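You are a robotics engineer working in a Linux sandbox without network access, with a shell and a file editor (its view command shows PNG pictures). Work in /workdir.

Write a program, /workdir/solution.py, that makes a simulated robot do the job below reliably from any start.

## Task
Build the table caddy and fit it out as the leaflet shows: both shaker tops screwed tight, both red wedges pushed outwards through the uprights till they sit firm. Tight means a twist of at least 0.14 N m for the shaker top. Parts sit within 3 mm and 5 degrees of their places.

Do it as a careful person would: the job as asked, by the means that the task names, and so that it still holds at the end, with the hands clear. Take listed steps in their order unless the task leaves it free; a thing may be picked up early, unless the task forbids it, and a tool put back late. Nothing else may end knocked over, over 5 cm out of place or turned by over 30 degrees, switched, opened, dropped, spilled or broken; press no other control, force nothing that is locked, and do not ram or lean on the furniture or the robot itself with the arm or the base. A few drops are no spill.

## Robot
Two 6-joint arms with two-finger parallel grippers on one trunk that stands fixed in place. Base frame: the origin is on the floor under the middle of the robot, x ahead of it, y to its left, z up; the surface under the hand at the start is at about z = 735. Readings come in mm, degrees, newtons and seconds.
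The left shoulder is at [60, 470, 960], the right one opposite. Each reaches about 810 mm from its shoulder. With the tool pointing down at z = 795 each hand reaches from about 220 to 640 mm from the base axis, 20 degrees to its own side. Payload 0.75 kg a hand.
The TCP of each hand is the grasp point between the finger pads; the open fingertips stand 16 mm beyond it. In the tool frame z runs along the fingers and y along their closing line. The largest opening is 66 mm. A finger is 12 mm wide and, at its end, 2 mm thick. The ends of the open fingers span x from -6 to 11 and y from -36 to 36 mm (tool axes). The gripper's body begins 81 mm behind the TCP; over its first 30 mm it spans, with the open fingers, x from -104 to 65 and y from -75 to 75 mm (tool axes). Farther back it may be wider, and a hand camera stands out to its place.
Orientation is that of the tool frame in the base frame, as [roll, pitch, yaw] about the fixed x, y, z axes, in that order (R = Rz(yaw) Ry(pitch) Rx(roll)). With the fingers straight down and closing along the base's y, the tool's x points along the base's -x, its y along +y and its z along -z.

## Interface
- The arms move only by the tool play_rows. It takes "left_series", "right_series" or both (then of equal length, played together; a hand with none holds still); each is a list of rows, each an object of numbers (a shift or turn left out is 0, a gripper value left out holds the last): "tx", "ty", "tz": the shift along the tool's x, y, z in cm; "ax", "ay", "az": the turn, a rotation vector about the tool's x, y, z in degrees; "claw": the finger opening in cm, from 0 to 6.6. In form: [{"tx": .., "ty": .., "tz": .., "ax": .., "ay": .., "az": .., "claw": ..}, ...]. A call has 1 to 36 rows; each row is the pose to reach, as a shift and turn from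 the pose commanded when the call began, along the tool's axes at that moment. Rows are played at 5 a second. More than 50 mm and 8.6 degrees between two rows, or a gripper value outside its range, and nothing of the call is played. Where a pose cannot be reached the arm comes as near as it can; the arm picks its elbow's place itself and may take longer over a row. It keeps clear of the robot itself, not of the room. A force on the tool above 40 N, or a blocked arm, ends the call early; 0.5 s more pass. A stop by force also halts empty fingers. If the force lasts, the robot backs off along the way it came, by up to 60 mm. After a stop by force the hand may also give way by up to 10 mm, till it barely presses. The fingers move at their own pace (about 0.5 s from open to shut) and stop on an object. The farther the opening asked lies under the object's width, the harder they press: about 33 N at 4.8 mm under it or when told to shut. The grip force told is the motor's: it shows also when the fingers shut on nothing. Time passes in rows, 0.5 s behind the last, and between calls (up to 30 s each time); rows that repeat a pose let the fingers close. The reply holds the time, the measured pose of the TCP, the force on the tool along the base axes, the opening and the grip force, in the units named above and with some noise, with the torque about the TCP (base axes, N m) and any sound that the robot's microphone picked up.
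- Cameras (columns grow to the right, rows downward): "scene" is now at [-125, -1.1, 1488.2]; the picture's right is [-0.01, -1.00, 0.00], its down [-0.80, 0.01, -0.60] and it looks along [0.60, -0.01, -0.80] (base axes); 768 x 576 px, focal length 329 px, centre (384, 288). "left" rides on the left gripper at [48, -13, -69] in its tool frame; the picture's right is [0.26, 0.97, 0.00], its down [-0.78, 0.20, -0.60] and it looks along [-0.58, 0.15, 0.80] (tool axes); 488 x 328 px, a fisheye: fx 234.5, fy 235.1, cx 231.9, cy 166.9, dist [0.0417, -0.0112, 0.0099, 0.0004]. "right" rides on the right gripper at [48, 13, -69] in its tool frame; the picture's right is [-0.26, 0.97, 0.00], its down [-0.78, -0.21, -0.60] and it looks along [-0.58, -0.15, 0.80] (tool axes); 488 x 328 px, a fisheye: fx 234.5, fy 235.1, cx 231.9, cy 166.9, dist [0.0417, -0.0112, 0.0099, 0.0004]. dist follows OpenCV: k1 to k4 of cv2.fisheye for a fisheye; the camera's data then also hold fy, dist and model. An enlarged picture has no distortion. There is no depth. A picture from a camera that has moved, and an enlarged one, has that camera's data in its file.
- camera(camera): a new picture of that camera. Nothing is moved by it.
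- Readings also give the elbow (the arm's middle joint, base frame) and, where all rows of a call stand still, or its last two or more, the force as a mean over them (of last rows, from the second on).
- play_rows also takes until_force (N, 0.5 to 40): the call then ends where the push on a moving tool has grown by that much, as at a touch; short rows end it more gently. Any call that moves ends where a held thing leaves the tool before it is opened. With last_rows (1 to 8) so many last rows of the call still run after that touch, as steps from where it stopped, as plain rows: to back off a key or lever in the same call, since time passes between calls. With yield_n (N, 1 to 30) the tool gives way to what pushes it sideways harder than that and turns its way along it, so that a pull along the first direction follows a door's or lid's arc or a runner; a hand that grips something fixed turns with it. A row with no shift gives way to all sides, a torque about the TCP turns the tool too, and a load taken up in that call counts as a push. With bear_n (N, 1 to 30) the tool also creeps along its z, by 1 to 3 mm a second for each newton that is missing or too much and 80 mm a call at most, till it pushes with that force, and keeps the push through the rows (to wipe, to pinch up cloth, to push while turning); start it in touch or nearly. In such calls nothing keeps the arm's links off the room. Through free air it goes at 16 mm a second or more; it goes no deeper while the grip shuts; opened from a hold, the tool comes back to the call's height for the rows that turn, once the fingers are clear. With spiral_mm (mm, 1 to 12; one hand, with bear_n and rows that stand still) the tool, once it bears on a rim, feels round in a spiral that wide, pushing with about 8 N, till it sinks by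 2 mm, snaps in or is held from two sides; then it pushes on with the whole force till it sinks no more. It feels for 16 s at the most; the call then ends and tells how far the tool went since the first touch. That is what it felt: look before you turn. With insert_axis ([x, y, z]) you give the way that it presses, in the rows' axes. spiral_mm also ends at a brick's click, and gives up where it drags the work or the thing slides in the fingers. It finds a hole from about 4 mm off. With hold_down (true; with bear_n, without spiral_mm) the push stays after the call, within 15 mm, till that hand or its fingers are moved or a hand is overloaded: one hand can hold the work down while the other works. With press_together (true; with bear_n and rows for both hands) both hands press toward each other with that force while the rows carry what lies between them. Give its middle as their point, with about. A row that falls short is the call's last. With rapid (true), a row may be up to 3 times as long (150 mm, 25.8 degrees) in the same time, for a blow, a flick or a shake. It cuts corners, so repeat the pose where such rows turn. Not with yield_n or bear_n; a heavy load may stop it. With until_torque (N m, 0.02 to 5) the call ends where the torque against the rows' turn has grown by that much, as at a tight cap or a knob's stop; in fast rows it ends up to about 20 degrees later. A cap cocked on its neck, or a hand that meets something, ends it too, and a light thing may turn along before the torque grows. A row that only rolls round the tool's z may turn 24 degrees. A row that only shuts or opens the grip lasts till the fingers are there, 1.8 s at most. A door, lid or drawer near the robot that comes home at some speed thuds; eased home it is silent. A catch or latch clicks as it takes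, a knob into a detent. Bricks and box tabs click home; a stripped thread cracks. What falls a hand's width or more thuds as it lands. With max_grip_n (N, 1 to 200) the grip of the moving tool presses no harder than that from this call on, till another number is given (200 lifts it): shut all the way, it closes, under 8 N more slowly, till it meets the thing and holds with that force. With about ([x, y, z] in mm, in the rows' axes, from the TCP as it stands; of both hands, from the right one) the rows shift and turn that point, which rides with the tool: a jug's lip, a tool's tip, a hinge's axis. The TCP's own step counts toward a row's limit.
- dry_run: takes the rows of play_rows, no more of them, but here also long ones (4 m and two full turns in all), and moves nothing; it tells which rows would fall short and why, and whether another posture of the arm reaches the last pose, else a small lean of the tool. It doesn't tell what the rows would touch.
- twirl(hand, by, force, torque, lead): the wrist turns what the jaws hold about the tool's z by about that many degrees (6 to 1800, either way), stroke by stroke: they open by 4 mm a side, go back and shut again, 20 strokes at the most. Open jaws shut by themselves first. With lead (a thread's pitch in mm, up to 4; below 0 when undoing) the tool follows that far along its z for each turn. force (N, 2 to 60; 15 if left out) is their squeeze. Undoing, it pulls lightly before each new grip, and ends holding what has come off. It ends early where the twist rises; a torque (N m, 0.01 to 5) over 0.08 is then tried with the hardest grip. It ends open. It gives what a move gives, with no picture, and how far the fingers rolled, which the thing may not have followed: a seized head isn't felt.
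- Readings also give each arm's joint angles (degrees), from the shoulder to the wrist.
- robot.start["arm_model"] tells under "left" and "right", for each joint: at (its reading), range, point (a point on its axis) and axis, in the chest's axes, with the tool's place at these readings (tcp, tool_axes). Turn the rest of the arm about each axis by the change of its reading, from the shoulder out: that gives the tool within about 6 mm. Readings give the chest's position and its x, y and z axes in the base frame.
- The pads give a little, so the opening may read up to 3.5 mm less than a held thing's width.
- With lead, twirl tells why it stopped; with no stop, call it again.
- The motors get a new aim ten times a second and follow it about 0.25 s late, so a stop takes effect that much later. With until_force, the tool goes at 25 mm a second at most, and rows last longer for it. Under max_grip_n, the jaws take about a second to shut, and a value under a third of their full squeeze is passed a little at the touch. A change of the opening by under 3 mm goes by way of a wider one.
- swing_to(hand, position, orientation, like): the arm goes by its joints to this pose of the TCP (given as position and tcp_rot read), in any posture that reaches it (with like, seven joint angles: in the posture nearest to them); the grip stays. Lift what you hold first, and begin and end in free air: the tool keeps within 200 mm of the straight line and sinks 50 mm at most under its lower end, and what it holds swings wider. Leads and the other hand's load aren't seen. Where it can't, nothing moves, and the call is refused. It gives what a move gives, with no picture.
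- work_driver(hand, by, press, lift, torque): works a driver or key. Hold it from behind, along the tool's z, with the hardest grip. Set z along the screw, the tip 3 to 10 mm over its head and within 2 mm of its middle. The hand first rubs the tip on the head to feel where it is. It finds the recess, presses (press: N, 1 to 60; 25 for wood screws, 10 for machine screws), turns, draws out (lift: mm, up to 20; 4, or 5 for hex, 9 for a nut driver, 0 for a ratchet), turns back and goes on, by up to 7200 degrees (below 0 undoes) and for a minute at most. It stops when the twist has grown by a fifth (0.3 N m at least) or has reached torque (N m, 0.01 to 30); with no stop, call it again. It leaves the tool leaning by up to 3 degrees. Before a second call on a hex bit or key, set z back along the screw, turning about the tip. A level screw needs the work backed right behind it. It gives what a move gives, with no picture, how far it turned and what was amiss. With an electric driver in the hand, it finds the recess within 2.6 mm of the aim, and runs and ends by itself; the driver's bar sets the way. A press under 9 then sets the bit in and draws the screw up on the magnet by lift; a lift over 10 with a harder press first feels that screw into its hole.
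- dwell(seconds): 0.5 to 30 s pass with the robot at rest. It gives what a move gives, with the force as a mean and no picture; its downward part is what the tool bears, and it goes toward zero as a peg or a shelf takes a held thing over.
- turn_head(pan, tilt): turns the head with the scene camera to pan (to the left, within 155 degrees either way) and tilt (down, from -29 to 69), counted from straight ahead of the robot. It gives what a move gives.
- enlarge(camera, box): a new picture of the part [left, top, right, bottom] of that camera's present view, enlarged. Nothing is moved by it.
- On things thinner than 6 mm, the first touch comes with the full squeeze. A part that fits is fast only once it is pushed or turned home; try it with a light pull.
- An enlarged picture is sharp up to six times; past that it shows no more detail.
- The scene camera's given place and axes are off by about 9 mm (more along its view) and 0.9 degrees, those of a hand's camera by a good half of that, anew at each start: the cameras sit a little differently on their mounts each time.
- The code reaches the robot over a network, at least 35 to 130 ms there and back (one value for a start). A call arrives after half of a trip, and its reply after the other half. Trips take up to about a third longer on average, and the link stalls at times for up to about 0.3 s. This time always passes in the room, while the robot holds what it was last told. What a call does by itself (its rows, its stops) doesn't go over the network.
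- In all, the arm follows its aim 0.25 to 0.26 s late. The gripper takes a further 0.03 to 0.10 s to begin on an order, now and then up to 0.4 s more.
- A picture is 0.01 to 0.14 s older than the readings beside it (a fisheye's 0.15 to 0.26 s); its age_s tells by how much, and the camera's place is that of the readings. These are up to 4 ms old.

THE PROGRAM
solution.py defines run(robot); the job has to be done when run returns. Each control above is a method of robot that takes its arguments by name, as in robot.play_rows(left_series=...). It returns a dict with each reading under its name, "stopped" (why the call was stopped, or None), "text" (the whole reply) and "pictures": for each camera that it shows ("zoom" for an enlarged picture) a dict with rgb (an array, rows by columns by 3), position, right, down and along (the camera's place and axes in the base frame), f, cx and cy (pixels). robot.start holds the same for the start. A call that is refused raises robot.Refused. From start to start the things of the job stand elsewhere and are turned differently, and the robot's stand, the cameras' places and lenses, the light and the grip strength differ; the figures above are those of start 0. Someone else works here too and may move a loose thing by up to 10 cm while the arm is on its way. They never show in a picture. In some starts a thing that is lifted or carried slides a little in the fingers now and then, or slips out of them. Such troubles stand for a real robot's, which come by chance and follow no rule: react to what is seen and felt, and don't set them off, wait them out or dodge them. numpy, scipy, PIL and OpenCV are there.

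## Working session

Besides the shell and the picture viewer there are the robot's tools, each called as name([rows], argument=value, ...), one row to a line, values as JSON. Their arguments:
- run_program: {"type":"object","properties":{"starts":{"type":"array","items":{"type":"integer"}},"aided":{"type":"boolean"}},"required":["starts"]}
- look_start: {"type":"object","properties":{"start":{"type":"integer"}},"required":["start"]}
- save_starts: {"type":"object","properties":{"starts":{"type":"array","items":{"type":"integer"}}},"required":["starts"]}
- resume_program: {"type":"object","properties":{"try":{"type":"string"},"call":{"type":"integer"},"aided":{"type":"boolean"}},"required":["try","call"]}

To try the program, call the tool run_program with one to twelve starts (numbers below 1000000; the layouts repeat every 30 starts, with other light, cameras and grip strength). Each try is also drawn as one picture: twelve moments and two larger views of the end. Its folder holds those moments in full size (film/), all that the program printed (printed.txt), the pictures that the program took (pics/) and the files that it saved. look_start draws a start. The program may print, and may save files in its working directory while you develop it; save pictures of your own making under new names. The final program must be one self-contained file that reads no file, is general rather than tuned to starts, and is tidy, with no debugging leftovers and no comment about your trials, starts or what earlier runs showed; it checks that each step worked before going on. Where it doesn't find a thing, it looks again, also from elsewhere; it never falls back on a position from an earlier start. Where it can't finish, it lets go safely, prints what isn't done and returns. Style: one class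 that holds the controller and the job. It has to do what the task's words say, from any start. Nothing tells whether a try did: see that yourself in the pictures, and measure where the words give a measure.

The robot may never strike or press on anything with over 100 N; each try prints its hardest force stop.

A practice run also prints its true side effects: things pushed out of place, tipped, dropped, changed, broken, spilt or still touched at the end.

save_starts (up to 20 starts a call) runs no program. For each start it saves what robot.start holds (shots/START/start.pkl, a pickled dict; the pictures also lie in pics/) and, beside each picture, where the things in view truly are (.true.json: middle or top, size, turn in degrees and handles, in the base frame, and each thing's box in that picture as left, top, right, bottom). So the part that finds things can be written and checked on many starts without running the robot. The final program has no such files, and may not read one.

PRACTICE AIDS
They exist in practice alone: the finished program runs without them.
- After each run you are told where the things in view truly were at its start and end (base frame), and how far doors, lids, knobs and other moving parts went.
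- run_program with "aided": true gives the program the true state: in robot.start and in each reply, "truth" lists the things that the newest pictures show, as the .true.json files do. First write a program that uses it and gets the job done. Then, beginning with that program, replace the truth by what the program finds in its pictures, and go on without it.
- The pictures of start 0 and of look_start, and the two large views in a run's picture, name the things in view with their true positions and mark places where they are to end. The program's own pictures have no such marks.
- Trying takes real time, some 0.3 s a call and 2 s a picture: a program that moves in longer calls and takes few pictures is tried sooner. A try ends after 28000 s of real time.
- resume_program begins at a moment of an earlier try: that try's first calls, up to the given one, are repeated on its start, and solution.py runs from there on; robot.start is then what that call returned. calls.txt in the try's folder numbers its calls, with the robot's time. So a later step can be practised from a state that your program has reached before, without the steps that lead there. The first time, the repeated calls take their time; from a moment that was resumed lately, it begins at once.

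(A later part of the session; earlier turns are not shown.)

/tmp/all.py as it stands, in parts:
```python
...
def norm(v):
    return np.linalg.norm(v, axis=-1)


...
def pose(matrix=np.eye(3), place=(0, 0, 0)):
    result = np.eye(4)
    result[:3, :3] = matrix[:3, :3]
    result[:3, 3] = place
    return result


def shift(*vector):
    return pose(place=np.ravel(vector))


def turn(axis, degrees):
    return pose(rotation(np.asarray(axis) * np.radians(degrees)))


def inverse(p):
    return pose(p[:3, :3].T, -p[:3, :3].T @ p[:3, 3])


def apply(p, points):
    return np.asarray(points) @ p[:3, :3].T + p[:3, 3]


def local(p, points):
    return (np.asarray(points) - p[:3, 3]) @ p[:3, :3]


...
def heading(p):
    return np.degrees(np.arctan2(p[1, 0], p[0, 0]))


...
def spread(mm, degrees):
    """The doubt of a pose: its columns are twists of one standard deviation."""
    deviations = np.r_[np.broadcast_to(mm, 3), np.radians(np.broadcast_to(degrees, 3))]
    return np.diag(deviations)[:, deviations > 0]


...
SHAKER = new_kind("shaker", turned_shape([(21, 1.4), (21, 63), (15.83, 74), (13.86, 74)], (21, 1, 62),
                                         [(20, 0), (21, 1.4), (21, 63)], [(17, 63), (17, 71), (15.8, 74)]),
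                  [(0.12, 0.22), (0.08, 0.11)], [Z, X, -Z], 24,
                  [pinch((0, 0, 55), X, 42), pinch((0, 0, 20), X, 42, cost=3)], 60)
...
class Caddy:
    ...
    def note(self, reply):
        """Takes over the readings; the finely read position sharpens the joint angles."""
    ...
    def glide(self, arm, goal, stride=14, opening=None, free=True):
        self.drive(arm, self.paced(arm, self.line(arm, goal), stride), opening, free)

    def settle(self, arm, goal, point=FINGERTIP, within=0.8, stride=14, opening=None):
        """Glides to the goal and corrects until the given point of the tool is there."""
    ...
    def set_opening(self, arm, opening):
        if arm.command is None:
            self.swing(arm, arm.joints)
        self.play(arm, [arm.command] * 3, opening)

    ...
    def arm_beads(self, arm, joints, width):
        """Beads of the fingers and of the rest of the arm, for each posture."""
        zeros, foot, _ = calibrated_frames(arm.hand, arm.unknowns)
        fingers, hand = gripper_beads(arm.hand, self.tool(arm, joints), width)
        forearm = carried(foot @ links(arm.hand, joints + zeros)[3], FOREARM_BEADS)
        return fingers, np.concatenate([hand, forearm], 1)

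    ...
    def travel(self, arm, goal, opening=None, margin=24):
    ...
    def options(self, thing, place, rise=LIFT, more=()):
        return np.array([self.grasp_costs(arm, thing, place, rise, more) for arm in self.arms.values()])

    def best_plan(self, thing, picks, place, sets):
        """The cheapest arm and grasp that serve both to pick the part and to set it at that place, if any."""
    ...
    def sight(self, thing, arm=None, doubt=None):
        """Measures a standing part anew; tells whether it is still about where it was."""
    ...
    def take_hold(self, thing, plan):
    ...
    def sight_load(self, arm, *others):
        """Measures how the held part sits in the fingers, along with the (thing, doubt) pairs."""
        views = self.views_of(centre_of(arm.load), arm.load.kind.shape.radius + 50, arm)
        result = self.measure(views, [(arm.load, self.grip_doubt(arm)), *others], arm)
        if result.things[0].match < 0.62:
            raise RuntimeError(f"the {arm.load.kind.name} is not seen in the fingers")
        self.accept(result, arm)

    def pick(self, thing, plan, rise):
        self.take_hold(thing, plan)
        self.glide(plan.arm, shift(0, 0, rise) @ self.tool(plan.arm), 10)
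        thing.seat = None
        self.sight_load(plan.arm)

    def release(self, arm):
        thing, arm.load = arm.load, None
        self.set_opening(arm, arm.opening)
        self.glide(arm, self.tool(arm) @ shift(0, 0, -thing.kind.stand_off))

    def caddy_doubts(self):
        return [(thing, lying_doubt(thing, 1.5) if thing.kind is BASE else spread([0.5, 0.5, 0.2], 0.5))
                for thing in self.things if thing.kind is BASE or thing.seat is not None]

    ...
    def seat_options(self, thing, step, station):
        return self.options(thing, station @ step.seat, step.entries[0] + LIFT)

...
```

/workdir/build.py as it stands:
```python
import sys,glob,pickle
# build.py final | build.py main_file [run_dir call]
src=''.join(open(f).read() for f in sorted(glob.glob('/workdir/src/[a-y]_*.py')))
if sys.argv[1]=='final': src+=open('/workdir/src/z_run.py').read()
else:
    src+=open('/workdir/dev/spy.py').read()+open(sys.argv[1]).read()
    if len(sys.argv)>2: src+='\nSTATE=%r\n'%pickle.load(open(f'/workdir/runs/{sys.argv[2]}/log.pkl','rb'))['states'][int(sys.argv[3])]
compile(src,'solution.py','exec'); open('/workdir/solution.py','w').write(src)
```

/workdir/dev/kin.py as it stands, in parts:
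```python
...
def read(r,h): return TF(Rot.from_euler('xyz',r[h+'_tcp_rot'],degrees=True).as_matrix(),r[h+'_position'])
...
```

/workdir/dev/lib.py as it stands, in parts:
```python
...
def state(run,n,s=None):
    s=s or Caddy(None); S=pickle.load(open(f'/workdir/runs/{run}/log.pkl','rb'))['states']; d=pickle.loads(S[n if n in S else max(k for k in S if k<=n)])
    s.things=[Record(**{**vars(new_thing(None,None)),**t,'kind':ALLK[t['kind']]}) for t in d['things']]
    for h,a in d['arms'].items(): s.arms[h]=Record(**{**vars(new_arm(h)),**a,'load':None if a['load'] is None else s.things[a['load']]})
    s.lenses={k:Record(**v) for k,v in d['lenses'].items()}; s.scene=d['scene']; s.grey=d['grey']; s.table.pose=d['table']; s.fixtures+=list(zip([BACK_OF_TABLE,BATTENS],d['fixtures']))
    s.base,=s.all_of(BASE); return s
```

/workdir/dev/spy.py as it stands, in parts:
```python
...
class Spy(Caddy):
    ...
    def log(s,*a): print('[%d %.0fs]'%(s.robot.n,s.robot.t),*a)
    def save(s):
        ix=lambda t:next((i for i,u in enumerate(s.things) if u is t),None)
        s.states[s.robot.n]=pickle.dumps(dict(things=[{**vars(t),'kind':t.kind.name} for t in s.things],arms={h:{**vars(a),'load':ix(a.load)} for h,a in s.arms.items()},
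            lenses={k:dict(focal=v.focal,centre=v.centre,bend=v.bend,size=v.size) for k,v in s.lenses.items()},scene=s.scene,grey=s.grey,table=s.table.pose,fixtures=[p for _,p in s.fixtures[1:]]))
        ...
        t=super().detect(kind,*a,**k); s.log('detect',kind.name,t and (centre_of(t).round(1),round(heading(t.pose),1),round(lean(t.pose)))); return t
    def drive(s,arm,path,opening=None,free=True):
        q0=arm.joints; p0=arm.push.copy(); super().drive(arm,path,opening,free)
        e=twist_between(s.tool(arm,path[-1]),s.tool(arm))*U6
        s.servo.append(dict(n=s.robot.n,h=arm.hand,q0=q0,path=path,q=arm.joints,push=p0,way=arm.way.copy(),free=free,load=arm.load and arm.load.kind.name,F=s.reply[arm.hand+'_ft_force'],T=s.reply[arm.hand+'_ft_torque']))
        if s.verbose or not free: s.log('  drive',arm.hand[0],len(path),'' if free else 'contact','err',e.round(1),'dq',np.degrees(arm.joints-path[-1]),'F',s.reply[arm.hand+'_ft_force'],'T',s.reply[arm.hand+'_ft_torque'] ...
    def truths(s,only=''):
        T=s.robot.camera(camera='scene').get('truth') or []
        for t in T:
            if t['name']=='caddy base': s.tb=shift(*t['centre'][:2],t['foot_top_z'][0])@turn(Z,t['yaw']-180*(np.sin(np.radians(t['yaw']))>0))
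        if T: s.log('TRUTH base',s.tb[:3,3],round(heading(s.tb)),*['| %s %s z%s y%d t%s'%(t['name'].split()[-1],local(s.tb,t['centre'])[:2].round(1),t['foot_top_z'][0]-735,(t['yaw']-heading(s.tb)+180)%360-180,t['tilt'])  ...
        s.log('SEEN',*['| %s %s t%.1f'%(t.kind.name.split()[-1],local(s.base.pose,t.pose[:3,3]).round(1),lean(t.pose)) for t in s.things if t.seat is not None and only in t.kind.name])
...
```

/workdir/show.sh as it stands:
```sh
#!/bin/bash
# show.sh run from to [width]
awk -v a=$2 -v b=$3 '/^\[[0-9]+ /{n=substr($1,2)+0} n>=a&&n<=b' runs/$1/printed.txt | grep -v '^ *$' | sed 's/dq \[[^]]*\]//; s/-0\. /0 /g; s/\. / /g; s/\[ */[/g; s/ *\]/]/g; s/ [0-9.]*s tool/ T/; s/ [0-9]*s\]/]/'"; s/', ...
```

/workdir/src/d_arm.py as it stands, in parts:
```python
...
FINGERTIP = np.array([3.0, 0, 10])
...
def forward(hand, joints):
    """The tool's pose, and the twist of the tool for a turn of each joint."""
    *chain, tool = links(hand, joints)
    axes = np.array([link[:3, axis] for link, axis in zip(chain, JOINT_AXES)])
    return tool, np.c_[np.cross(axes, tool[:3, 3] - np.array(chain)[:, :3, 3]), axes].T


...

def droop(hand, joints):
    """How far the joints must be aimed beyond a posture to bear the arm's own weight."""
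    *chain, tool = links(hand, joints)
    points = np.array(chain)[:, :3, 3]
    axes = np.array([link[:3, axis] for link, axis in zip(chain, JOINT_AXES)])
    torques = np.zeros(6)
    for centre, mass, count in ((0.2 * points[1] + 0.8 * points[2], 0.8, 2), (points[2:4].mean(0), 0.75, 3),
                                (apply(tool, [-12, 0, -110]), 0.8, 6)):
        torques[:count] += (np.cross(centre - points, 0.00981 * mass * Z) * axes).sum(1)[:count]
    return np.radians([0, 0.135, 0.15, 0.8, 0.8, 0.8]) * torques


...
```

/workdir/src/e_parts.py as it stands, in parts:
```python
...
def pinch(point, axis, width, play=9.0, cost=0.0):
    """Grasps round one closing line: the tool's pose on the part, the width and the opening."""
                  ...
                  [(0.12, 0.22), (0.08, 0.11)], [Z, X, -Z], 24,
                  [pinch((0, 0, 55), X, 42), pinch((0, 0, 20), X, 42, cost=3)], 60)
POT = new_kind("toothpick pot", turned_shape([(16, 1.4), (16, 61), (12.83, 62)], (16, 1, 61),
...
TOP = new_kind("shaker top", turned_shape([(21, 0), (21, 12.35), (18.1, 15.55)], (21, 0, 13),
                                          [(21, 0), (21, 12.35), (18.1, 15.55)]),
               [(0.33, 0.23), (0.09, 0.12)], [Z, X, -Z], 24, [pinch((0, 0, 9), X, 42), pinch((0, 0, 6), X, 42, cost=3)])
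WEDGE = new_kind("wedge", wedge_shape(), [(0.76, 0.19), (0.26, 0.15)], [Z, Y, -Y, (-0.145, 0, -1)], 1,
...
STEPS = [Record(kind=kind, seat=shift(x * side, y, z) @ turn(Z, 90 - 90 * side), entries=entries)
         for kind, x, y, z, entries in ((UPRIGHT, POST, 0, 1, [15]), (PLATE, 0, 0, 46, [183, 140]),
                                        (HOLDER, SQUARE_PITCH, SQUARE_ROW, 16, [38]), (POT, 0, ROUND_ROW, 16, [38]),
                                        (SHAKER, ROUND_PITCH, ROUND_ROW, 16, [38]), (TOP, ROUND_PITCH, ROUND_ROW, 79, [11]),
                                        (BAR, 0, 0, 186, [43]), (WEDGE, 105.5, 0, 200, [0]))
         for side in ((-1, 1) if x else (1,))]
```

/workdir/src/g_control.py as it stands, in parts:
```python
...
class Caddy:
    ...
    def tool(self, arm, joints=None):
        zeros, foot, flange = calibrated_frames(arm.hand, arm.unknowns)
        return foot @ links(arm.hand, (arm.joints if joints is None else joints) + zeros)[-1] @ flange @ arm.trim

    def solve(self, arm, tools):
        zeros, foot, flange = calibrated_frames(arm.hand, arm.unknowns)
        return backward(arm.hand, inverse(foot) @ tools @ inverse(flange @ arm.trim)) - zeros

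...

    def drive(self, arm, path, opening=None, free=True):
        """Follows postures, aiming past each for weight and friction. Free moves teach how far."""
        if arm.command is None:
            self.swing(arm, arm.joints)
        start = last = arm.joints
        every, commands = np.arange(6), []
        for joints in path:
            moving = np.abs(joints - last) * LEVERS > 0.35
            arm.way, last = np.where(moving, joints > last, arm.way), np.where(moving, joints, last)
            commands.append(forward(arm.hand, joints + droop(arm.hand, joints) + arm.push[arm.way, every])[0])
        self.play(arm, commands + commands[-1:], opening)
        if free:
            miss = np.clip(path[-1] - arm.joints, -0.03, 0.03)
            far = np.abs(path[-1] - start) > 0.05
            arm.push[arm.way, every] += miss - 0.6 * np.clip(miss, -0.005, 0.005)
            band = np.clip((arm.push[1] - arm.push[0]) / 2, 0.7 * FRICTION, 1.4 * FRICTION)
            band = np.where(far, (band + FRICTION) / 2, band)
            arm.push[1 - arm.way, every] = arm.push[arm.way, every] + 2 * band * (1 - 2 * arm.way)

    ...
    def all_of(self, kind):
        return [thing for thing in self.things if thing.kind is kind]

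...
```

View /workdir/runs/015_start7/film.png

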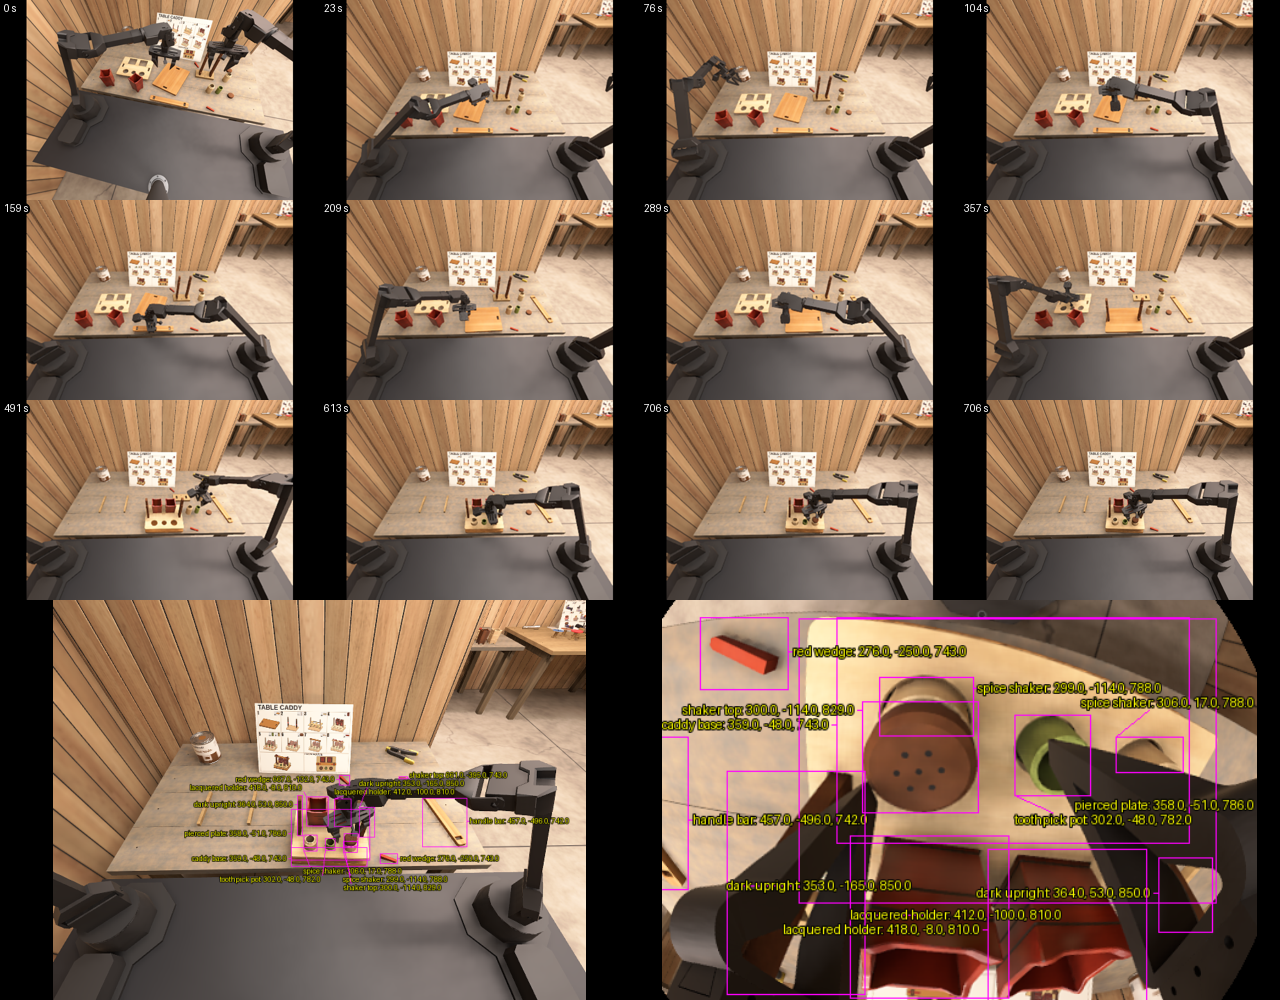

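```bash
cd /workdir && python3 - <<'E'
import re
p='src/d_arm.py'; s=open(p).read()
s=s.replace('''def droop(hand, joints):
    """How far the joints must be aimed beyond a posture to bear the arm's own weight."""''','''def droop(hand, joints, force=(0, 0, 0)):
    """How far the joints must be aimed beyond a posture to bear the arm's weight and push with that force."""''')
s=s.replace('''    torques = np.zeros(6)
    for centre, mass''','''    torques = (np.cross(apply(tool, FINGERTIP) - points, force) * axes).sum(1) / 1000
    for centre, mass''')
s=s.replace("np.radians([0, 0.135, 0.15, 0.8, 0.8, 0.8])","np.radians([0.15, 0.135, 0.15, 0.8, 0.8, 0.8])")
open(p,'w').write(s)
p='src/g_control.py'; s=open(p).read()
s=s.replace("def drive(self, arm, path, opening=None, free=True):","def drive(self, arm, path, opening=None, free=True, forces=(0, 0, 0)):")
s=s.replace("        for joints in path:\n            moving","        for joints, force in zip(path, np.broadcast_to(forces, (len(path), 3))):\n            moving")
s=s.replace("joints + droop(arm.hand, joints) + arm.push","joints + droop(arm.hand, joints, force) + arm.push")
open(p,'w').write(s)
p='dev/spy.py'; s=open(p).read()
s=s.replace("def drive(s,arm,path,opening=None,free=True):","def drive(s,arm,path,opening=None,free=True,forces=(0,0,0)):").replace("super().drive(arm,path,opening,free)","super().drive(arm,path,opening,free,forces)")
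s=s.replace("'w',arm.width)","'Tz %.3f'%(s.tool(arm)[:3,2]@s.reply[arm.hand+'_ft_torque']),'Tz0 %.3f'%(forward(arm.hand,arm.joints)[0][:3,2]@s.reply[arm.hand+'_ft_torque']),'w',arm.width)")
open(p,'w').write(s)
p='dev/fake.py'; s=open(p).read()
s=s.replace("def drive(s,arm,path,opening=None,free=True):","def drive(s,arm,path,opening=None,free=True,forces=0):")
open(p,'w').write(s)
p='src/e_parts.py'; s=open(p).read()
s=s.replace("[pinch((0, 0, 9), X, 42), pinch((0, 0, 6), X, 42, cost=3)]","[pinch((0, 0, 12), X, 42, 6), pinch((0, 0, 5), X, 42, cost=3)]")
open(p,'w').write(s)
E
cat > dev/t19.py <<'E'
exec(open('/workdir/dev/lib.py').read())
for run,n in (('014_start7',395),('014_start0',401)):
    s=state(run,n); top=s.all_of(TOP)[0]
    for st in STEPS[8:10]:
        place=s.base.pose@st.seat
        C=s.options(top,place,8)
        print(run,place[:3,3])
        for i,arm in enumerate(s.arms.values()):
            for g in range(36):
                if np.isfinite(C[i,g]).sum()>2:
                    q=s.solve(arm,place@TOP.turns@TOP.grasps[g])
                    print(arm.hand[0],'%4d'%(g*10-180),' '.join('%3.1f'%c if np.isfinite(c) else ' . ' for c in C[i,g]-((g*10-180)/28.65)**2))
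E
export OMP_NUM_THREADS=1; python3 dev/t19.py
```

```text
014_start7 [311.31  36.95 813.22]
l  -50  .  1.8 0.2 1.8  .   .   .   .   .   .   .   .   .   .   .   .   .   .   .   .   .  0.1 2.0  . 
l  -40 0.0 0.0 0.0 0.1  .   .   .   .   .   .   .   .   .   .   .   .   .   .   .   .   .  0.8 0.0 0.0
l  -30 0.0 0.3 0.2 0.1 1.3  .   .   .   .   .   .   .   .   .   .   .   .   .   .   .   .  1.4 0.0 0.0
l  -20 1.7  .   .   .   .   .  2.1  .   .   .   .   .   .   .   .   .   .   .   .   .   .   .  1.2 0.0
l  -10 2.8  .   .   .   .   .  0.4 4.8  .   .   .   .   .   .   .   .   .   .   .   .   .   .   .  1.3
l    0 3.1  .   .   .   .   .  5.1  .   .   .   .   .  4.9  .   .   .  2.4 0.0 3.2  .   .   .   .   . 
l   10  .   .   .   .   .   .   .   .   .   .   .  0.4 3.1  .   .  2.0 0.0 0.0 0.0 2.2  .   .   .   . 
l   20  .   .   .   .   .   .   .   .   .   .  0.4 0.0 0.2 0.1 0.0 0.0 0.0 0.4  .   .   .   .   .   . 
l   30  .   .   .   .   .   .   .   .   .  0.6 1.3 1.3 1.3 1.3 1.3 0.0 1.5  .   .   .   .   .   .   . 
r  -50  .   .  1.7 0.4  .  2.4  .   .   .   .   .   .   .   .   .   .   .   .   .   .   .   .   .  2.1
r  -40 0.0 0.0 0.0 0.8  .   .  0.8  .   .   .   .   .   .   .   .   .   .   .   .   .   .   .  0.7 0.0
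r  -30 0.0 0.3 0.2 0.1 0.5 0.2 0.0 -0.0 -0.0  .   .   .   .   .   .   .   .   .   .   .   .   .  0.0 0.0
r  -20 1.7  .   .   .   .   .  0.3 -0.0 3.6  .   .   .   .   .   .   .   .   .   .   .   .   .  1.2 0.0
r  -10 2.8  .   .   .   .   .  0.4 3.6  .   .   .   .   .   .   .   .   .   .   .   .   .   .   .  1.3
r    0 3.1  .   .   .   .   .  5.1  .   .   .   .   .  1.3 0.0 4.1  .   .   .  3.4  .   .   .   .   . 
r   10  .   .   .   .   .   .   .   .   .   .   .  0.4 0.0 0.0 0.1 2.8  .   .  2.2 2.2  .   .   .   . 
r   20  .   .   .   .   .   .   .   .   .   .  0.4 0.0 0.0 0.0 0.0 0.0 1.9 1.1 0.6  .  3.6  .   .   . 
r   30  .   .   .   .   .   .   .   .   .   .  1.3 1.3 1.3 1.3 1.3 0.0 1.1 0.2 3.3  .   .   .   .   . 
014_start7 [314.22 -95.02 813.09]
l  -50  .   .   .   .   .   .   .  1.9 2.0 0.0 1.6  .   .   .   .   .   .   .   .   .   .   .   .   . 
l  -40  .   .   .   .   .   .  2.0 0.0 0.1 0.0 0.0 0.0 1.2  .   .   .   .   .   .   .   .   .   .   . 
l  -30  .   .   .   .  1.1 -0.0 0.2 0.8 1.1 0.8 0.9 1.1 2.2  .   .   .   .   .   .   .   .   .   .   . 
l   20  .   .   .   .   .   .   .   .   .   .   .   .   .   .   .   .   .   .  1.0 2.5 2.3 0.0 0.0 0.5
l   30 2.7  .   .   .   .   .   .   .   .   .   .   .   .   .   .   .   .   .  1.9 0.8 1.2 0.1 1.3 1.3
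l   40  .   .   .   .   .   .   .   .   .   .   .   .   .   .   .   .   .   .  4.5 0.7 0.2  .   .   . 
r  -50  .   .   .   .   .   .   .  3.3 0.0 0.0 0.2 1.7  .  2.5 1.3  .   .   .   .   .   .   .   .   . 
r  -40  .   .   .   .   .   .  0.9 0.0 0.0 0.0 0.0 0.0 0.0 0.0 0.0 2.0  .   .   .   .   .   .   .   . 
r  -30  .   .   .   .   .  1.3 0.2 0.8 1.1 0.8 0.9 1.1 0.6 0.0 0.1 3.3  .   .   .   .   .   .   .   . 
r  -20  .   .   .   .   .  1.2 0.9  .   .   .   .   .   .  0.2 1.2  .   .   .   .   .   .   .   .   . 
r    0  .   .   .   .   .   .   .  3.8  .   .   .   .   .   .   .   .   .   .  9.7 0.5 3.4  .   .   . 
r   10  .  1.5  .   .   .   .   .   .   .   .   .   .   .   .   .   .   .  5.9 -0.0 0.0 0.2 3.0  .   . 
r   20 1.1 0.6 0.4  .   .   .   .   .   .   .   .   .   .   .   .   .   .   .  -0.0 0.0 0.0 0.0 0.2 1.0
r   30 1.4 1.4 1.4 3.7  .   .   .   .   .   .   .   .   .   .   .   .   .   .  1.9 0.0 0.0 0.1 1.3 1.3
r   40  .   .   .   .   .   .   .   .   .   .   .   .   .   .   .   .   .   .  4.9 0.5 0.0  .   .   . 
014_start0 [355.38  35.32 813.45]
l  -60 0.7 0.1 0.0  .   .   .   .   .   .   .   .   .   .   .   .   .   .   .   .   .   .   .  0.1 0.5
l  -50 0.0 0.0 0.0 1.1  .   .   .   .   .   .   .   .   .   .   .   .   .   .   .   .   .  1.0 0.0 0.0
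l  -40 0.0 0.0 0.0 0.0  .   .   .   .   .   .   .   .   .   .   .   .   .   .   .   .   .   .  0.0 0.0
l  -30 0.2 0.4 0.3 0.3 1.2  .   .   .   .   .   .   .   .   .   .   .   .   .   .   .   .  1.3 0.0 0.0
l  -20 2.5  .   .   .   .   .   .   .   .   .   .   .   .   .   .   .   .   .   .   .   .   .  0.9 0.0
l    0  .   .   .   .   .  3.2  .   .   .   .   .   .   .   .   .   .  2.1 0.0 7.3  .   .   .   .   . 
l   10  .   .   .   .   .   .   .   .   .   .   .  0.7 4.1  .   .  2.0 0.0 0.0 -0.0 4.7  .   .   .   . 
l   20  .   .   .   .   .   .   .   .   .   .  0.1 0.1 0.5 0.3 0.0 0.0 0.0 0.7  .   .   .   .   .   . 
l   30  .   .   .   .   .   .   .   .   .  0.6 0.0 0.0 0.0 0.0 0.0 0.0 1.3  .   .   .   .   .   .   . 
l   40  .   .   .   .   .   .   .   .   .   .  0.7  .   .   .  0.7 0.0  .   .   .   .   .   .   .   . 
r  -60 0.7 0.6 0.0 1.3  .   .   .   .   .   .   .   .   .   .   .   .   .   .   .   .   .   .   .  0.9
r  -50 0.0 0.0 0.0 0.8  .  1.1  .   .   .   .   .   .   .   .   .   .   .   .   .   .   .   .   .  0.3
r  -40 0.0 0.0 0.0 0.5 1.7 0.5 0.4  .   .   .   .   .   .   .   .   .   .   .   .   .   .   .   .  0.0
r  -30 0.2 0.4 0.3 0.3 0.4 0.2 -0.0 -0.0 1.1  .   .   .   .   .   .   .   .   .   .   .   .   .   .  0.0
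r  -20 2.5  .   .   .   .   .  0.2 -0.0  .   .   .   .   .   .   .   .   .   .   .   .   .   .   .  0.0
r    0  .   .   .   .   .   .   .   .   .   .   .   .  2.7 1.6 6.9  .   .   .  8.9  .   .   .   .   . 
r   10  .   .   .   .   .   .   .   .   .   .   .  0.1 0.0 0.0 0.6 4.5  .   .  2.3 4.7  .   .   .   . 
r   20  .   .   .   .   .   .   .   .   .   .   .  0.0 0.0 0.0 0.0 0.2  .  0.4 0.6  .  5.9  .   .   . 
r   30  .   .   .   .   .   .   .   .   .   .   .  0.0 0.0 0.0 0.0 0.0  .  0.0 2.9  .   .   .   .   . 
r   40  .   .   .   .   .   .   .   .   .   .   .   .   .   .  0.7 0.5  .  0.8 4.6  .   .   .   .   . 
014_start0 [355.04 -96.68 813.6 ]
l  -60  .   .   .   .   .   .   .   .   .  0.0 0.1 0.6 1.8  .   .   .   .   .   .   .   .   .   .   . 
l  -50  .   .   .   .   .   .   .  2.0  .  0.7 0.0 0.0 0.8  .   .   .   .   .   .   .   .   .   .   . 
l  -40  .   .   .   .   .   .  1.4 0.3 0.9 0.0 0.0 0.0 0.7  .   .   .   .   .   .   .   .   .   .   . 
l  -30  .   .   .   .  1.2 -0.0 0.0 0.4 0.5 0.4 0.5 0.5 1.3  .   .   .   .   .   .   .   .   .   .   . 
l   20  .   .   .   .   .   .   .   .   .   .   .   .   .   .   .   .  6.5  .  0.6 1.6  .  0.0 0.0 0.3
l   30 1.0  .   .   .   .   .   .   .   .   .   .   .   .   .   .   .   .   .  2.2 0.0  .  0.0 0.0 0.0
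l   40  .   .   .   .   .   .   .   .   .   .   .   .   .   .   .   .   .   .  4.1 0.9 1.2 0.0 0.7  . 
r  -70  .   .   .   .   .   .   .   .   .  4.5 4.6  .   .   .  5.7  .   .   .   .   .   .   .   .   . 
r  -60  .   .   .   .   .   .   .   .   .  0.0 0.1 0.1 0.8 0.6 0.6  .   .   .   .   .   .   .   .   . 
r  -50  .   .   .   .   .   .   .   .  0.6 0.0 0.0 0.0 0.0 0.0 0.0  .   .   .   .   .   .   .   .   . 
r  -40  .   .   .   .   .   .   .  1.4 0.0 0.0 0.0 0.0 0.0 0.0 0.3  .   .   .   .   .   .   .   .   . 
r  -30  .   .   .   .   .   .  0.6 0.4 0.5 0.4 0.5 0.5 0.3 0.0 0.0 2.5  .   .   .   .   .   .   .   . 
r  -20  .   .   .   .   .  -0.0 0.7  .   .   .   .   .  2.1 0.0 1.3  .   .   .   .   .   .   .   .   . 
r  -10  .   .   .   .   .   .  0.9  .   .   .   .   .  3.3 1.4  .   .   .   .   .   .   .   .   .   . 
r    0 5.7  .   .   .   .   .   .   .   .   .   .   .  3.8  .   .   .   .   .  5.4 0.1 3.3  .   .   . 
r   10 4.2 0.8  .   .   .   .   .   .   .   .   .   .   .   .   .   .   .  3.8 0.0 0.0 0.1 2.7  .   . 
r   20 0.7 0.2 0.5  .   .   .   .   .   .   .   .   .   .   .   .   .  5.3  .  0.0 0.0 0.0 0.0 0.0 0.6
r   30 0.0 0.0 0.0 2.8  .   .   .   .   .   .   .   .   .   .   .   .   .   .  3.0 0.0 0.0 0.0 0.0 0.0
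r   40  .   .  1.1  .   .   .   .   .   .   .   .   .   .   .   .   .   .   .   .  2.0 0.0 0.0 0.7  . 
```

```bash
cd /workdir && cat > dev/m5.py <<'E'
def stroke_plan(s,top):
    costs=s.options(top,top.pose,0)
    tools=top.pose@TOP.turns@TOP.grasps[:,None]
    joints=np.array([s.solve(arm,tools) for arm in s.arms.values()])
    costs[np.abs(joints-np.roll(joints,1,2)).max(-1)>0.8]=np.inf
    total=sum(np.roll(costs,k,2) for k in range(6))
    side,grasp,start=np.unravel_index(total.argmin(),total.shape)
    return Record(arm=list(s.arms.values())[side],grasp=grasp,turn=TOP.turns[start])
def main(s):
    s.note(s.robot.dwell(seconds=0.5)); s.truths()
    st=STEPS[9]; st.seat=shift(0,0,7)@st.seat; st.entries=[4]
    thing=min(s.all_of(TOP),key=lambda t:t.pose[0,3])
    plan=s.best_plan(thing,s.options(thing,thing.pose),s.base.pose@st.seat,s.seat_options(thing,st,s.base.pose)); arm=plan.arm
    sh=min(s.all_of(SHAKER),key=lambda t:norm(t.pose[:3,3]-plan.place[:3,3]))
    s.pick(thing,plan,30)
    at=lambda h:pose(plan.place,apply(sh.pose,[0,0,63+h]))@inverse(arm.grip)
    s.travel(arm,at(40)); s.sight_load(arm,*s.caddy_doubts()); s.settle(arm,at(16)); s.sight_load(arm,*s.caddy_doubts()); s.settle(arm,at(14))
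    s.glide(arm,at(5),4,free=False); s.release(arm); thing.seat=st.seat; s.sight(thing,arm,spread(2,2)); s.truths('shaker'); s.save()
    plan=stroke_plan(s,thing); arm=plan.arm; s.log(arm.hand,plan.grasp)
    s.take_hold(thing,plan); s.save()
    start=thing.pose; grasp=TOP.grasps[plan.grasp]
    for k in range(14):
        axis=pose(start,[*sh.pose[:2,3],thing.pose[2,3]]); axis=shift(axis[:3,3])@turn(Z,heading(start))
        path=s.solve(arm,np.array([axis@turn(Z,-a)@grasp for a in np.linspace(0,75,14)]))
        F=np.array([0,0,-20.])
        s.drive(arm,path[[0,0,0,1,2,3]],free=False,forces=np.outer([.4,.8,1,1,1,1],F))
        s.drive(arm,path[4:],free=False,forces=F)
        s.log('stroke',k,'z',local(sh.pose,thing.pose[:3,3]))
        s.drive(arm,path[[-1,-1,-1]],free=False,forces=np.outer([.5,0,-0.1],F))
        arm.load=None; s.set_opening(arm,54)
        s.log('  open',local(axis,apply(s.tool(arm),FINGERTIP)))
        s.truths('shaker')
        s.drive(arm,path[::-1]); 
        if k%3==2: s.log(s.sight(thing,arm,spread(1,1)),local(sh.pose,thing.pose[:3,3]))
        s.settle(arm,pose(axis,thing.pose[:3,3])@grasp); s.set_opening(arm,0); arm.load=thing; thing.pose=pose(axis,thing.pose[:3,3]); arm.grip=inverse(s.tool(arm))@thing.pose; s.save()
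    s.release(arm)
E
python3 build.py dev/m5.py 014_start7 395
```

```text
(no output)
```

resume_program(try="014_start7", call=395, aided=true)

```text
start 7: the program ran to its end; ended at 890 s after 180 calls; force stops 0; side effects: none; picture: runs/016_start7/film.png
truly, at the start (base frame, mm): caddy base middle [481.0, 50.0, 743.0], turned -18.0 degrees; pierced plate middle [515.0, 350.0, 755.0], turned -90.0 degrees; handle bar middle [272.0, 33.0, 742.0], turned 88.0 degrees; dark upright middle [570.0, -160.0, 852.0], turned -90.0 degrees; red wedge middle [276.0, -250.0, 743.0], turned -110.0 degrees; lacquered holder middle [338.0, 280.0, 794.0], turned -117.0 degrees; spice shaker middle [553.0, -357.0, 772.0], turned -28.0 degrees; dark upright middle [570.0, -240.0, 852.0], turned -90.0 degrees; red wedge middle [667.0, -132.0, 743.0], turned -141.0 degrees; lacquered holder middle [335.0, 495.0, 794.0], turned 110.0 degrees; spice shaker middle [421.0, -235.0, 772.0], turned 14.0 degrees; toothpick pot middle [427.0, -298.0, 766.0], turned 33.0 degrees; shaker top middle [661.0, -395.0, 743.0], turned -10.0 degrees; shaker top middle [416.0, -390.0, 743.0], turned -16.0 degrees
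truly, at the end (base frame, mm): caddy base middle [358.0, -43.0, 743.0], turned -90.0 degrees; pierced plate middle [359.0, -42.0, 785.0], turned -90.0 degrees; handle bar middle [457.0, -496.0, 742.0], turned 13.0 degrees; dark upright middle [359.0, 66.0, 850.0], turned -90.0 degrees; red wedge middle [276.0, -250.0, 743.0], turned -110.0 degrees; lacquered holder middle [416.0, -89.0, 810.0], turned -90.0 degrees; spice shaker middle [304.0, 24.0, 788.0], turned 121.0 degrees; dark upright middle [359.0, -150.0, 850.0], turned -90.0 degrees; red wedge middle [667.0, -132.0, 743.0], turned -141.0 degrees; lacquered holder middle [417.0, 4.0, 810.0], turned 180.0 degrees; spice shaker middle [303.0, -108.0, 788.0], turned -99.0 degrees; toothpick pot middle [303.0, -42.0, 782.0], turned 107.0 degrees; shaker top middle [661.0, -395.0, 743.0], turned -10.0 degrees; shaker top middle [303.0, -108.0, 823.0], turned 164.0 degrees
```

```bash
cd /workdir && ./show.sh 016_start7 24 400 190 | grep -v SEEN | sed 's/contact err//; s/TRUTH base.*z16.0 y-149 t0 |//; s/ Tz [-0-9.]*//' | head -120
```

```text
[27] measure [sr] m0.86 n185 s0.9 T [-0.3 -0.1 -0.1 0 0 0] | shaker top m0.86 n182 [0.7 -0.5 0 0.1 0.3 0]
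[28]  shaker [65 -54.] z16.0 y-37 t0 | top [65 -54.] z86.0 y-148 t0
[28] right 56
[31] measure [sr] m0.95 n95 s0.3 T [0 0 0.2 0 0 0] | shaker top m0.95 n95 [-0.1 0.2 0 0 0 0]
[37] drive r 6  [1 -0.3 0.8 0.2 -0.2 -0.5] F [-0.4, 0.1, 1.2] T [-0.15, -0.03, -0.01] Tz0 -0.050 w 54.5
[39] drive r 6  [1.4 -0.1 0.2 0.2 -0.2 -0.2] F [-1.7, -2.7, 15.0] T [0.1, -0.06, 0.11] Tz0 -0.057 w 40.2
[40] drive r 10  [0.9 -0.1 -0.5 0.1 -0.2 0] F [-3.1, -6.1, 15.8] T [-0.05, -0.06, 0.08] Tz0 -0.062 w 40.2
[40] stroke 0 z [-0.99 -1.16 69.6]
[41] drive r 3  [0.7 0 -0.1 -0.1 -0.1 -0.4] F [-1.3, -2.2, 1.1] T [-0.04, -0.02, 0.0] Tz0 0.002 w 40.2
[42] open [0.36 -0.59 12.02]
[43]  shaker [64 -54.] z16.0 y-39 t0 | top [64 -54.] z86.0 y136 t0
[47] drive r 6  [0.7 0.4 -0.3 0.3 0.2 0.3] F [-1.1, -2.6, 14.9] T [0.09, -0.13, 0.12] Tz0 -0.062 w 41.5
[48] drive r 10  [0.6 0.5 -1.8 0.4 0.3 0] F [-1.6, -5.1, 13.1] T [-0.02, -0.12, 0.08] Tz0 -0.040 w 41.5
[48] stroke 1 z [-0.71 -1.09 67.29]
[49] drive r 3  [0.8 0 -0.6 0 0.1 -0.2] F [1.1, 0.9, -4.3] T [0.21, 0.0, 0.02] Tz0 0.003 w 41.5
[50] open [0.84 -0.87 13.28]
[51]  shaker [65 -54.] z16.0 y-40 t0 | top [65 -54.] z85.0 y62 t0
[59] drive r 6  [0.9 -0.2 -1.7 0.1 0.4 0.5] F [-1.2, -4.2, 13.8] T [0.0, -0.13, 0.12] Tz0 -0.095 w 40.5
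[60] drive r 10  [0.9 0.5 -2.3 0.3 0.1 0.1] F [-1.9, -7.7, 14.8] T [-0.03, 0.0, 0.07] Tz0 -0.069 w 40.5
[60] stroke 2 z [-1.41 -0.97 67.26]
[61] drive r 3  [1 0.3 -0.3 0 0 0.1] F [0.9, 1.3, -4.4] T [0.18, 0.0, 0.01] Tz0 0.010 w 40.5
[62] open [1.37 -1.07 14.54]
[63]  shaker [66 -53.] z16.0 y-42 t0 | top [66 -53.] z84.0 y-13 t0
[66] measure [sr] m0.89 n100 s1.2 T [0 0.2 0 0 0 0] | shaker top m0.89 n100 [-0.2 -0.8 0 -0.5 -0.6 0]
[66] True [-1.37 0.11 69.32]
[73] drive r 6  [0.4 -0.4 -1.2 0.2 0.2 0.2] F [-0.5, -3.0, 12.3] T [0.13, -0.15, 0.12] Tz0 -0.045 w 41.2
[74] drive r 10  [1 0.3 -2.1 0 0.2 0.3] F [-1.4, -2.5, 15.0] T [-0.19, 0.01, 0.03] Tz0 -0.051 w 41.5
[74] stroke 3 z [-2.22 -0.24 67.4]
[75] drive r 3  [-0.2 -0.2 -1.5 -0.2 0.3 0] F [3.1, 6.0, -4.3] T [0.17, 0.0, 0.03] Tz0 -0.011 w 41.5
[76] open [-0.13 -0.2 12.27]
[77]  shaker [66 -55.] z16.0 y-43 t0 | top [66 -55.] z84.0 y-86 t0
[82] drive r 6  [0.1 -0.5 -1.1 0.1 0.6 0.1] F [-2.1, -4.7, 14.7] T [0.08, -0.14, 0.08] Tz0 -0.028 w 40.5
[83] drive r 10  [-0.3 -0.5 -1.5 0.2 0.5 0.2] F [-4.0, -6.7, 14.6] T [-0.04, -0.03, 0.08] Tz0 -0.070 w 40.5
[83] stroke 4 z [0.62 0.65 67.12]
[84] drive r 3  [-0.1 0.5 0.4 -0.2 0.3 0] F [-3.8, -7.0, -0.3] T [0.16, -0.05, 0.01] Tz0 0.023 w 40.5
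[85] open [0.66 0.38 12.65]
[86]  shaker [64 -56.] z16.0 y-47 t0 | top [64 -56.] z83.0 y-162 t0
[90] drive r 6  [-0.3 0.1 -1.2 0.2 0.3 0.4] F [0.6, -2.0, 15.0] T [0.07, -0.11, 0.11] Tz0 -0.063 w 41.2
[91] drive r 10  [-0.4 0.3 -2 0.1 0.5 0.2] F [-3.0, -6.7, 14.5] T [-0.03, -0.03, 0.07] Tz0 -0.059 w 41.2
[91] stroke 5 z [0.35 -0.24 67.8]
[92] drive r 3  [-2 -0.6 -1 -0.4 0.2 0.1] F [1.6, 3.5, 0.1] T [0.21, -0.02, 0.03] Tz0 -0.000 w 41.2
[93] open [-1.22 1.85 11.6]
[94]  shaker [65 -57.] z16.0 y-49 t0 | top [65 -57.] z83.0 y123 t0
[97] measure [sr] m0.90 n104 s1.8 T [0 -0.2 0.3 0 0 0] | shaker top m0.90 n104 [0.1 0.8 -1.3 0.5 -0.1 0]
[97] True [1.74 -0.07 67.59]
[100] drive r 6  [-1.1 0 -0.4 0.2 0.3 -0.2] F [-1.0, -5.7, 16.2] T [0.0, -0.12, 0.16] Tz0 -0.133 w 40.2
[101] drive r 10  [-0.9 0.7 -1.2 0.3 0.4 0] F [-3.4, -8.1, 17.7] T [-0.1, -0.06, 0.06] Tz0 -0.047 w 40.2
[101] stroke 6 z [1.28 -0.89 66.31]
[102] drive r 3  [-0.7 0.5 0.7 -0.1 -0.1 -0.1] F [1.5, 0.7, -5.1] T [0.18, -0.01, 0.07] Tz0 -0.044 w 40.2
[103] open [0.38 -0.06 13.37]
[104]  shaker [64 -55.] z16.0 y-51 t0 | top [64 -55.] z82.0 y47 t0
[108] drive r 6  [-1.2 0.7 -0.7 0.3 0.2 -0.1] F [-1.7, -2.6, 14.2] T [0.1, -0.14, 0.11] Tz0 -0.048 w 41.5
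[109] drive r 10  [-1.2 1 -1.2 0.4 0.1 0.2] F [-2.5, -4.8, 14.1] T [0.0, -0.07, 0.06] Tz0 -0.035 w 41.5
[109] stroke 7 z [1.53 -0.6 66.92]
[110] drive r 3  [0 0.6 0.9 0 -0.2 -0.2] F [-4.0, -5.7, -1.0] T [0.18, 0.0, 0.03] Tz0 -0.009 w 41.5
[111] open [0.33 -1.05 12.92]
[112]  shaker [65 -54.] z16.0 y-53 t0 | top [65 -54.] z81.0 y-28 t0
[120] drive r 6  [-0.4 1 -0.1 0.2 0 0.1] F [-1.5, -4.4, 16.1] T [0.06, -0.11, 0.1] Tz0 -0.057 w 40.0
[121] drive r 10  [0.4 1.6 -0.8 0.6 0.1 -0.2] F [-2.4, -3.9, 17.9] T [0.03, -0.02, 0.07] Tz0 -0.057 w 40.0
[121] stroke 8 z [0.32 -1.66 67.67]
[122] drive r 3  [0.1 0.6 0.5 -0.2 -0.2 -0.1] F [-1.3, -2.3, 0.9] T [-0.05, -0.01, 0.0] Tz0 -0.002 w 40.0
[123] open [0.73 0.02 12.53]
[124]  shaker [66 -54.] z16.0 y-54 t0 | top [66 -54.] z81.0 y-104 t0
[127] measure [sr] m0.92 n104 s3.0 T [-0.1 0.2 0.7 0 0 0] | shaker top m0.92 n104 [0.4 -0.7 -2.5 0.3 0 0]
[127] True [0.11 0.38 66.53]
[130] drive r 6  [0.1 0.3 -0.6 0.3 0 0.4] F [-0.8, -4.2, 16.0] T [-0.01, -0.14, 0.12] Tz0 -0.098 w 41.2
[131] drive r 10  [-0.6 2 -2.1 0.4 0.3 0.6] F [-1.2, -5.0, 13.5] T [0.03, -0.08, 0.17] Tz0 -0.132 w 41.5
[131] stroke 9 z [1.23 -2.46 64.46]
[132] drive r 3  [-0.5 -1.4 -0.8 -0.3 0.3 -0.1] F [3.4, 6.3, -2.3] T [-0.01, 0.08, -0.11] Tz0 0.076 w 41.5
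[133] open [-1.37 -1.02 12.32]
[134]  shaker [67 -55.] z16.0 y-83 t0 | top [67 -55.] z80.0 y-177 t0
[139] drive r 6  [-1.6 2 -1 0.2 0.4 1.1] F [-1.7, -2.8, 14.1] T [0.08, -0.17, 0.17] Tz0 -0.108 w 40.5
[140] drive r 10  [0.2 2.2 -0.9 0.4 0 0.9] F [-1.9, -3.8, 15.6] T [0.0, -0.07, 0.13] Tz0 -0.101 w 40.5
[140] stroke 10 z [-0.82 -2.33 65.44]
[141] drive r 3  [-0.1 -0.3 0.2 -0.1 0.3 0] F [1.6, 2.9, 0.4] T [0.26, -0.04, 0.06] Tz0 -0.017 w 40.5
[142] open [-0.8 0.2 12.4]
[143]  shaker [66 -55.] z16.0 y-156 t0 | top [66 -55.] z80.0 y107 t0
[148] drive r 6  [-1.1 -1.1 -5.1 -0.4 0.7 0.1] F [-0.2, -3.8, 9.8] T [0.18, -0.07, 0.19] Tz0 -0.103 w 40.5
[149] drive r 10  [-2.5 0.6 -5.2 0 0.5 0.8] F [-2.9, -5.0, 12.8] T [0.06, -0.02, 0.12] Tz0 -0.101 w 40.2
[149] stroke 11 z [2.65 -1.09 61.24]
[150] drive r 3  [0.7 0.1 0 -0.2 -0.1 -0.1] F [0.8, 3.9, -1.3] T [0.02, 0.1, 0.02] Tz0 -0.049 w 40.2
[151] open [1.02 -1.33 14.63]
[152]  shaker [65 -53.] z16.0 y140 t0 | top [65 -53.] z80.0 y44 t0
[155] measure [sr] m0.88 n102 s0.7 T [0 -0.1 0.1 0 0 0] | shaker top m0.88 n102 [0.2 0.3 -0.4 -0.2 -0.3 0]
[155] True [-0.74 -0.73 66.07]
[159] drive r 6  [-0.5 0.7 -1.3 0.1 -0.2 0.8] F [-1.1, -3.1, 14.7] T [0.07, -0.12, 0.2] Tz0 -0.144 w 41.5
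[160] drive r 10  [-0.5 1.8 -1.4 0.5 -0.1 0.6] F [-2.0, -3.2, 12.9] T [0.06, -0.07, 0.16] Tz0 -0.123 w 41.5
[160] stroke 12 z [1.37 -2.3 64.45]
[161] drive r 3  [0.2 0 -0.7 -0.1 -0.1 -0.5] F [-3.2, -5.2, 0.7] T [0.14, -0.14, 0.03] Tz0 0.032 w 41.5
[162] open [0.14 -0.23 11.46]
[163]  shaker [66 -54.] z16.0 y66 t0 | top [66 -54.] z80.0 y-30 t0
[170] drive r 6  [-1.2 2 0.2 0.2 0.2 0.6] F [-0.7, -2.5, 13.3] T [0.17, -0.26, 0.28] Tz0 -0.165 w 40.2
[171] drive r 10  [1.1 2.2 0.1 0.5 0.3 0.6] F [-1.6, -4.0, 16.1] T [-0.02, -0.12, 0.19] Tz0 -0.144 w 40.2
[171] stroke 13 z [-1.01 -2.17 64]
[172] drive r 3  [-0.9 0.7 0.9 0 0.1 0.1] F [2.7, 5.4, 0.5] T [0.06, 0.04, 0.0] Tz0 -0.007 w 40.2
[173] open [0.34 0.98 13.25]
[174]  shaker [66 -55.] z16.0 y-9 t0 | top [66 -55.] z80.0 y-105 t0
[178] >> release right
[180] wall 205 robot 199
```

```bash
cd /workdir && sed -i 's/\[pinch((0, 0, 55), X, 42), pinch((0, 0, 20), X, 42, cost=3)\]/[pinch((0, 0, 52), X, 42, 7), pinch((0, 0, 20), X, 42, cost=3)]/' src/e_parts.py && cat > dev/t20.py <<'E'
exec(open('/workdir/dev/lib.py').read())
from scipy.spatial.distance import cdist
for run,n in (('014_start7',395),('014_start0',401)):
    s=state(run,n)
    for top,st in zip(s.all_of(TOP),STEPS[8:10]): top.pose=s.base.pose@shift(0,0,1)@st.seat
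    for top in s.all_of(TOP):
        sh=min(s.all_of(SHAKER),key=lambda t:norm(t.pose[:3,3]-top.pose[:3,3]))
        t0=time.time()
        C=s.options(top,top.pose,0); C=sum(np.roll(C,k,2) for k in (-1,0,1))/3
        H=s.options(sh,sh.pose,0); arms=list(s.arms.values())
        for i in (0,1):
            def cands(arm,th,c):
                g,t=np.nonzero(np.isfinite(c)&(np.arange(len(c))<36)[:,None]); tools=th.pose@th.kind.turns[t]@th.kind.grasps[g]
                f,r=s.arm_beads(arm,s.solve(arm,tools),th.kind.openings[g]); return g,t,c[g,t],np.concatenate([f[:,12:30],f[:,42:],r],1)
            A=cands(arms[i],top,C[i]); B=cands(arms[1-i],sh,H[1-i])
            D=np.array([[ (cdist(a[:,:3],b[:,:3])-a[:,3:]-b[:,3]).min() for b in B[3]] for a in A[3]])
            print(run,top.pose[:3,3],'turner',arms[i].hand,D.shape)
            if D.size:
              for th in (5,10,15,20):
                T=np.where(D>th,A[2][:,None]+B[2],np.inf); a,b=np.unravel_index(T.argmin(),T.shape)
                if np.isfinite(T.min()): print('   >%d: n%d d%.0f turner tilt %d turn %d cost %.1f; holder tilt %d turn %d cost %.1f'%(th,np.isfinite(T).sum(),D[a,b],A[0][a]*10-180,A[1][a],A[2][a]-((A[0][a]*10-180)/28.65)**2,B[0][b]*10-180,B[1][b],B[2][b]-((B[0][b]*10-180)/28.65)**2))
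        print(time.time()-t0)
E
export OMP_NUM_THREADS=1; python3 dev/t20.py
```

```text
014_start7 [311.3   36.95 814.22] turner left (29, 47)
014_start7 [311.3   36.95 814.22] turner right (33, 44)
0.22679376602172852
014_start7 [314.21 -95.02 814.09] turner left (23, 49)
014_start7 [314.21 -95.02 814.09] turner right (38, 31)
0.1986832618713379
014_start0 [355.38  35.32 814.45] turner left (35, 52)
014_start0 [355.38  35.32 814.45] turner right (30, 55)
0.21860337257385254
014_start0 [355.03 -96.68 814.6 ] turner left (21, 66)
014_start0 [355.03 -96.68 814.6 ] turner right (45, 35)
0.1930525302886963
```

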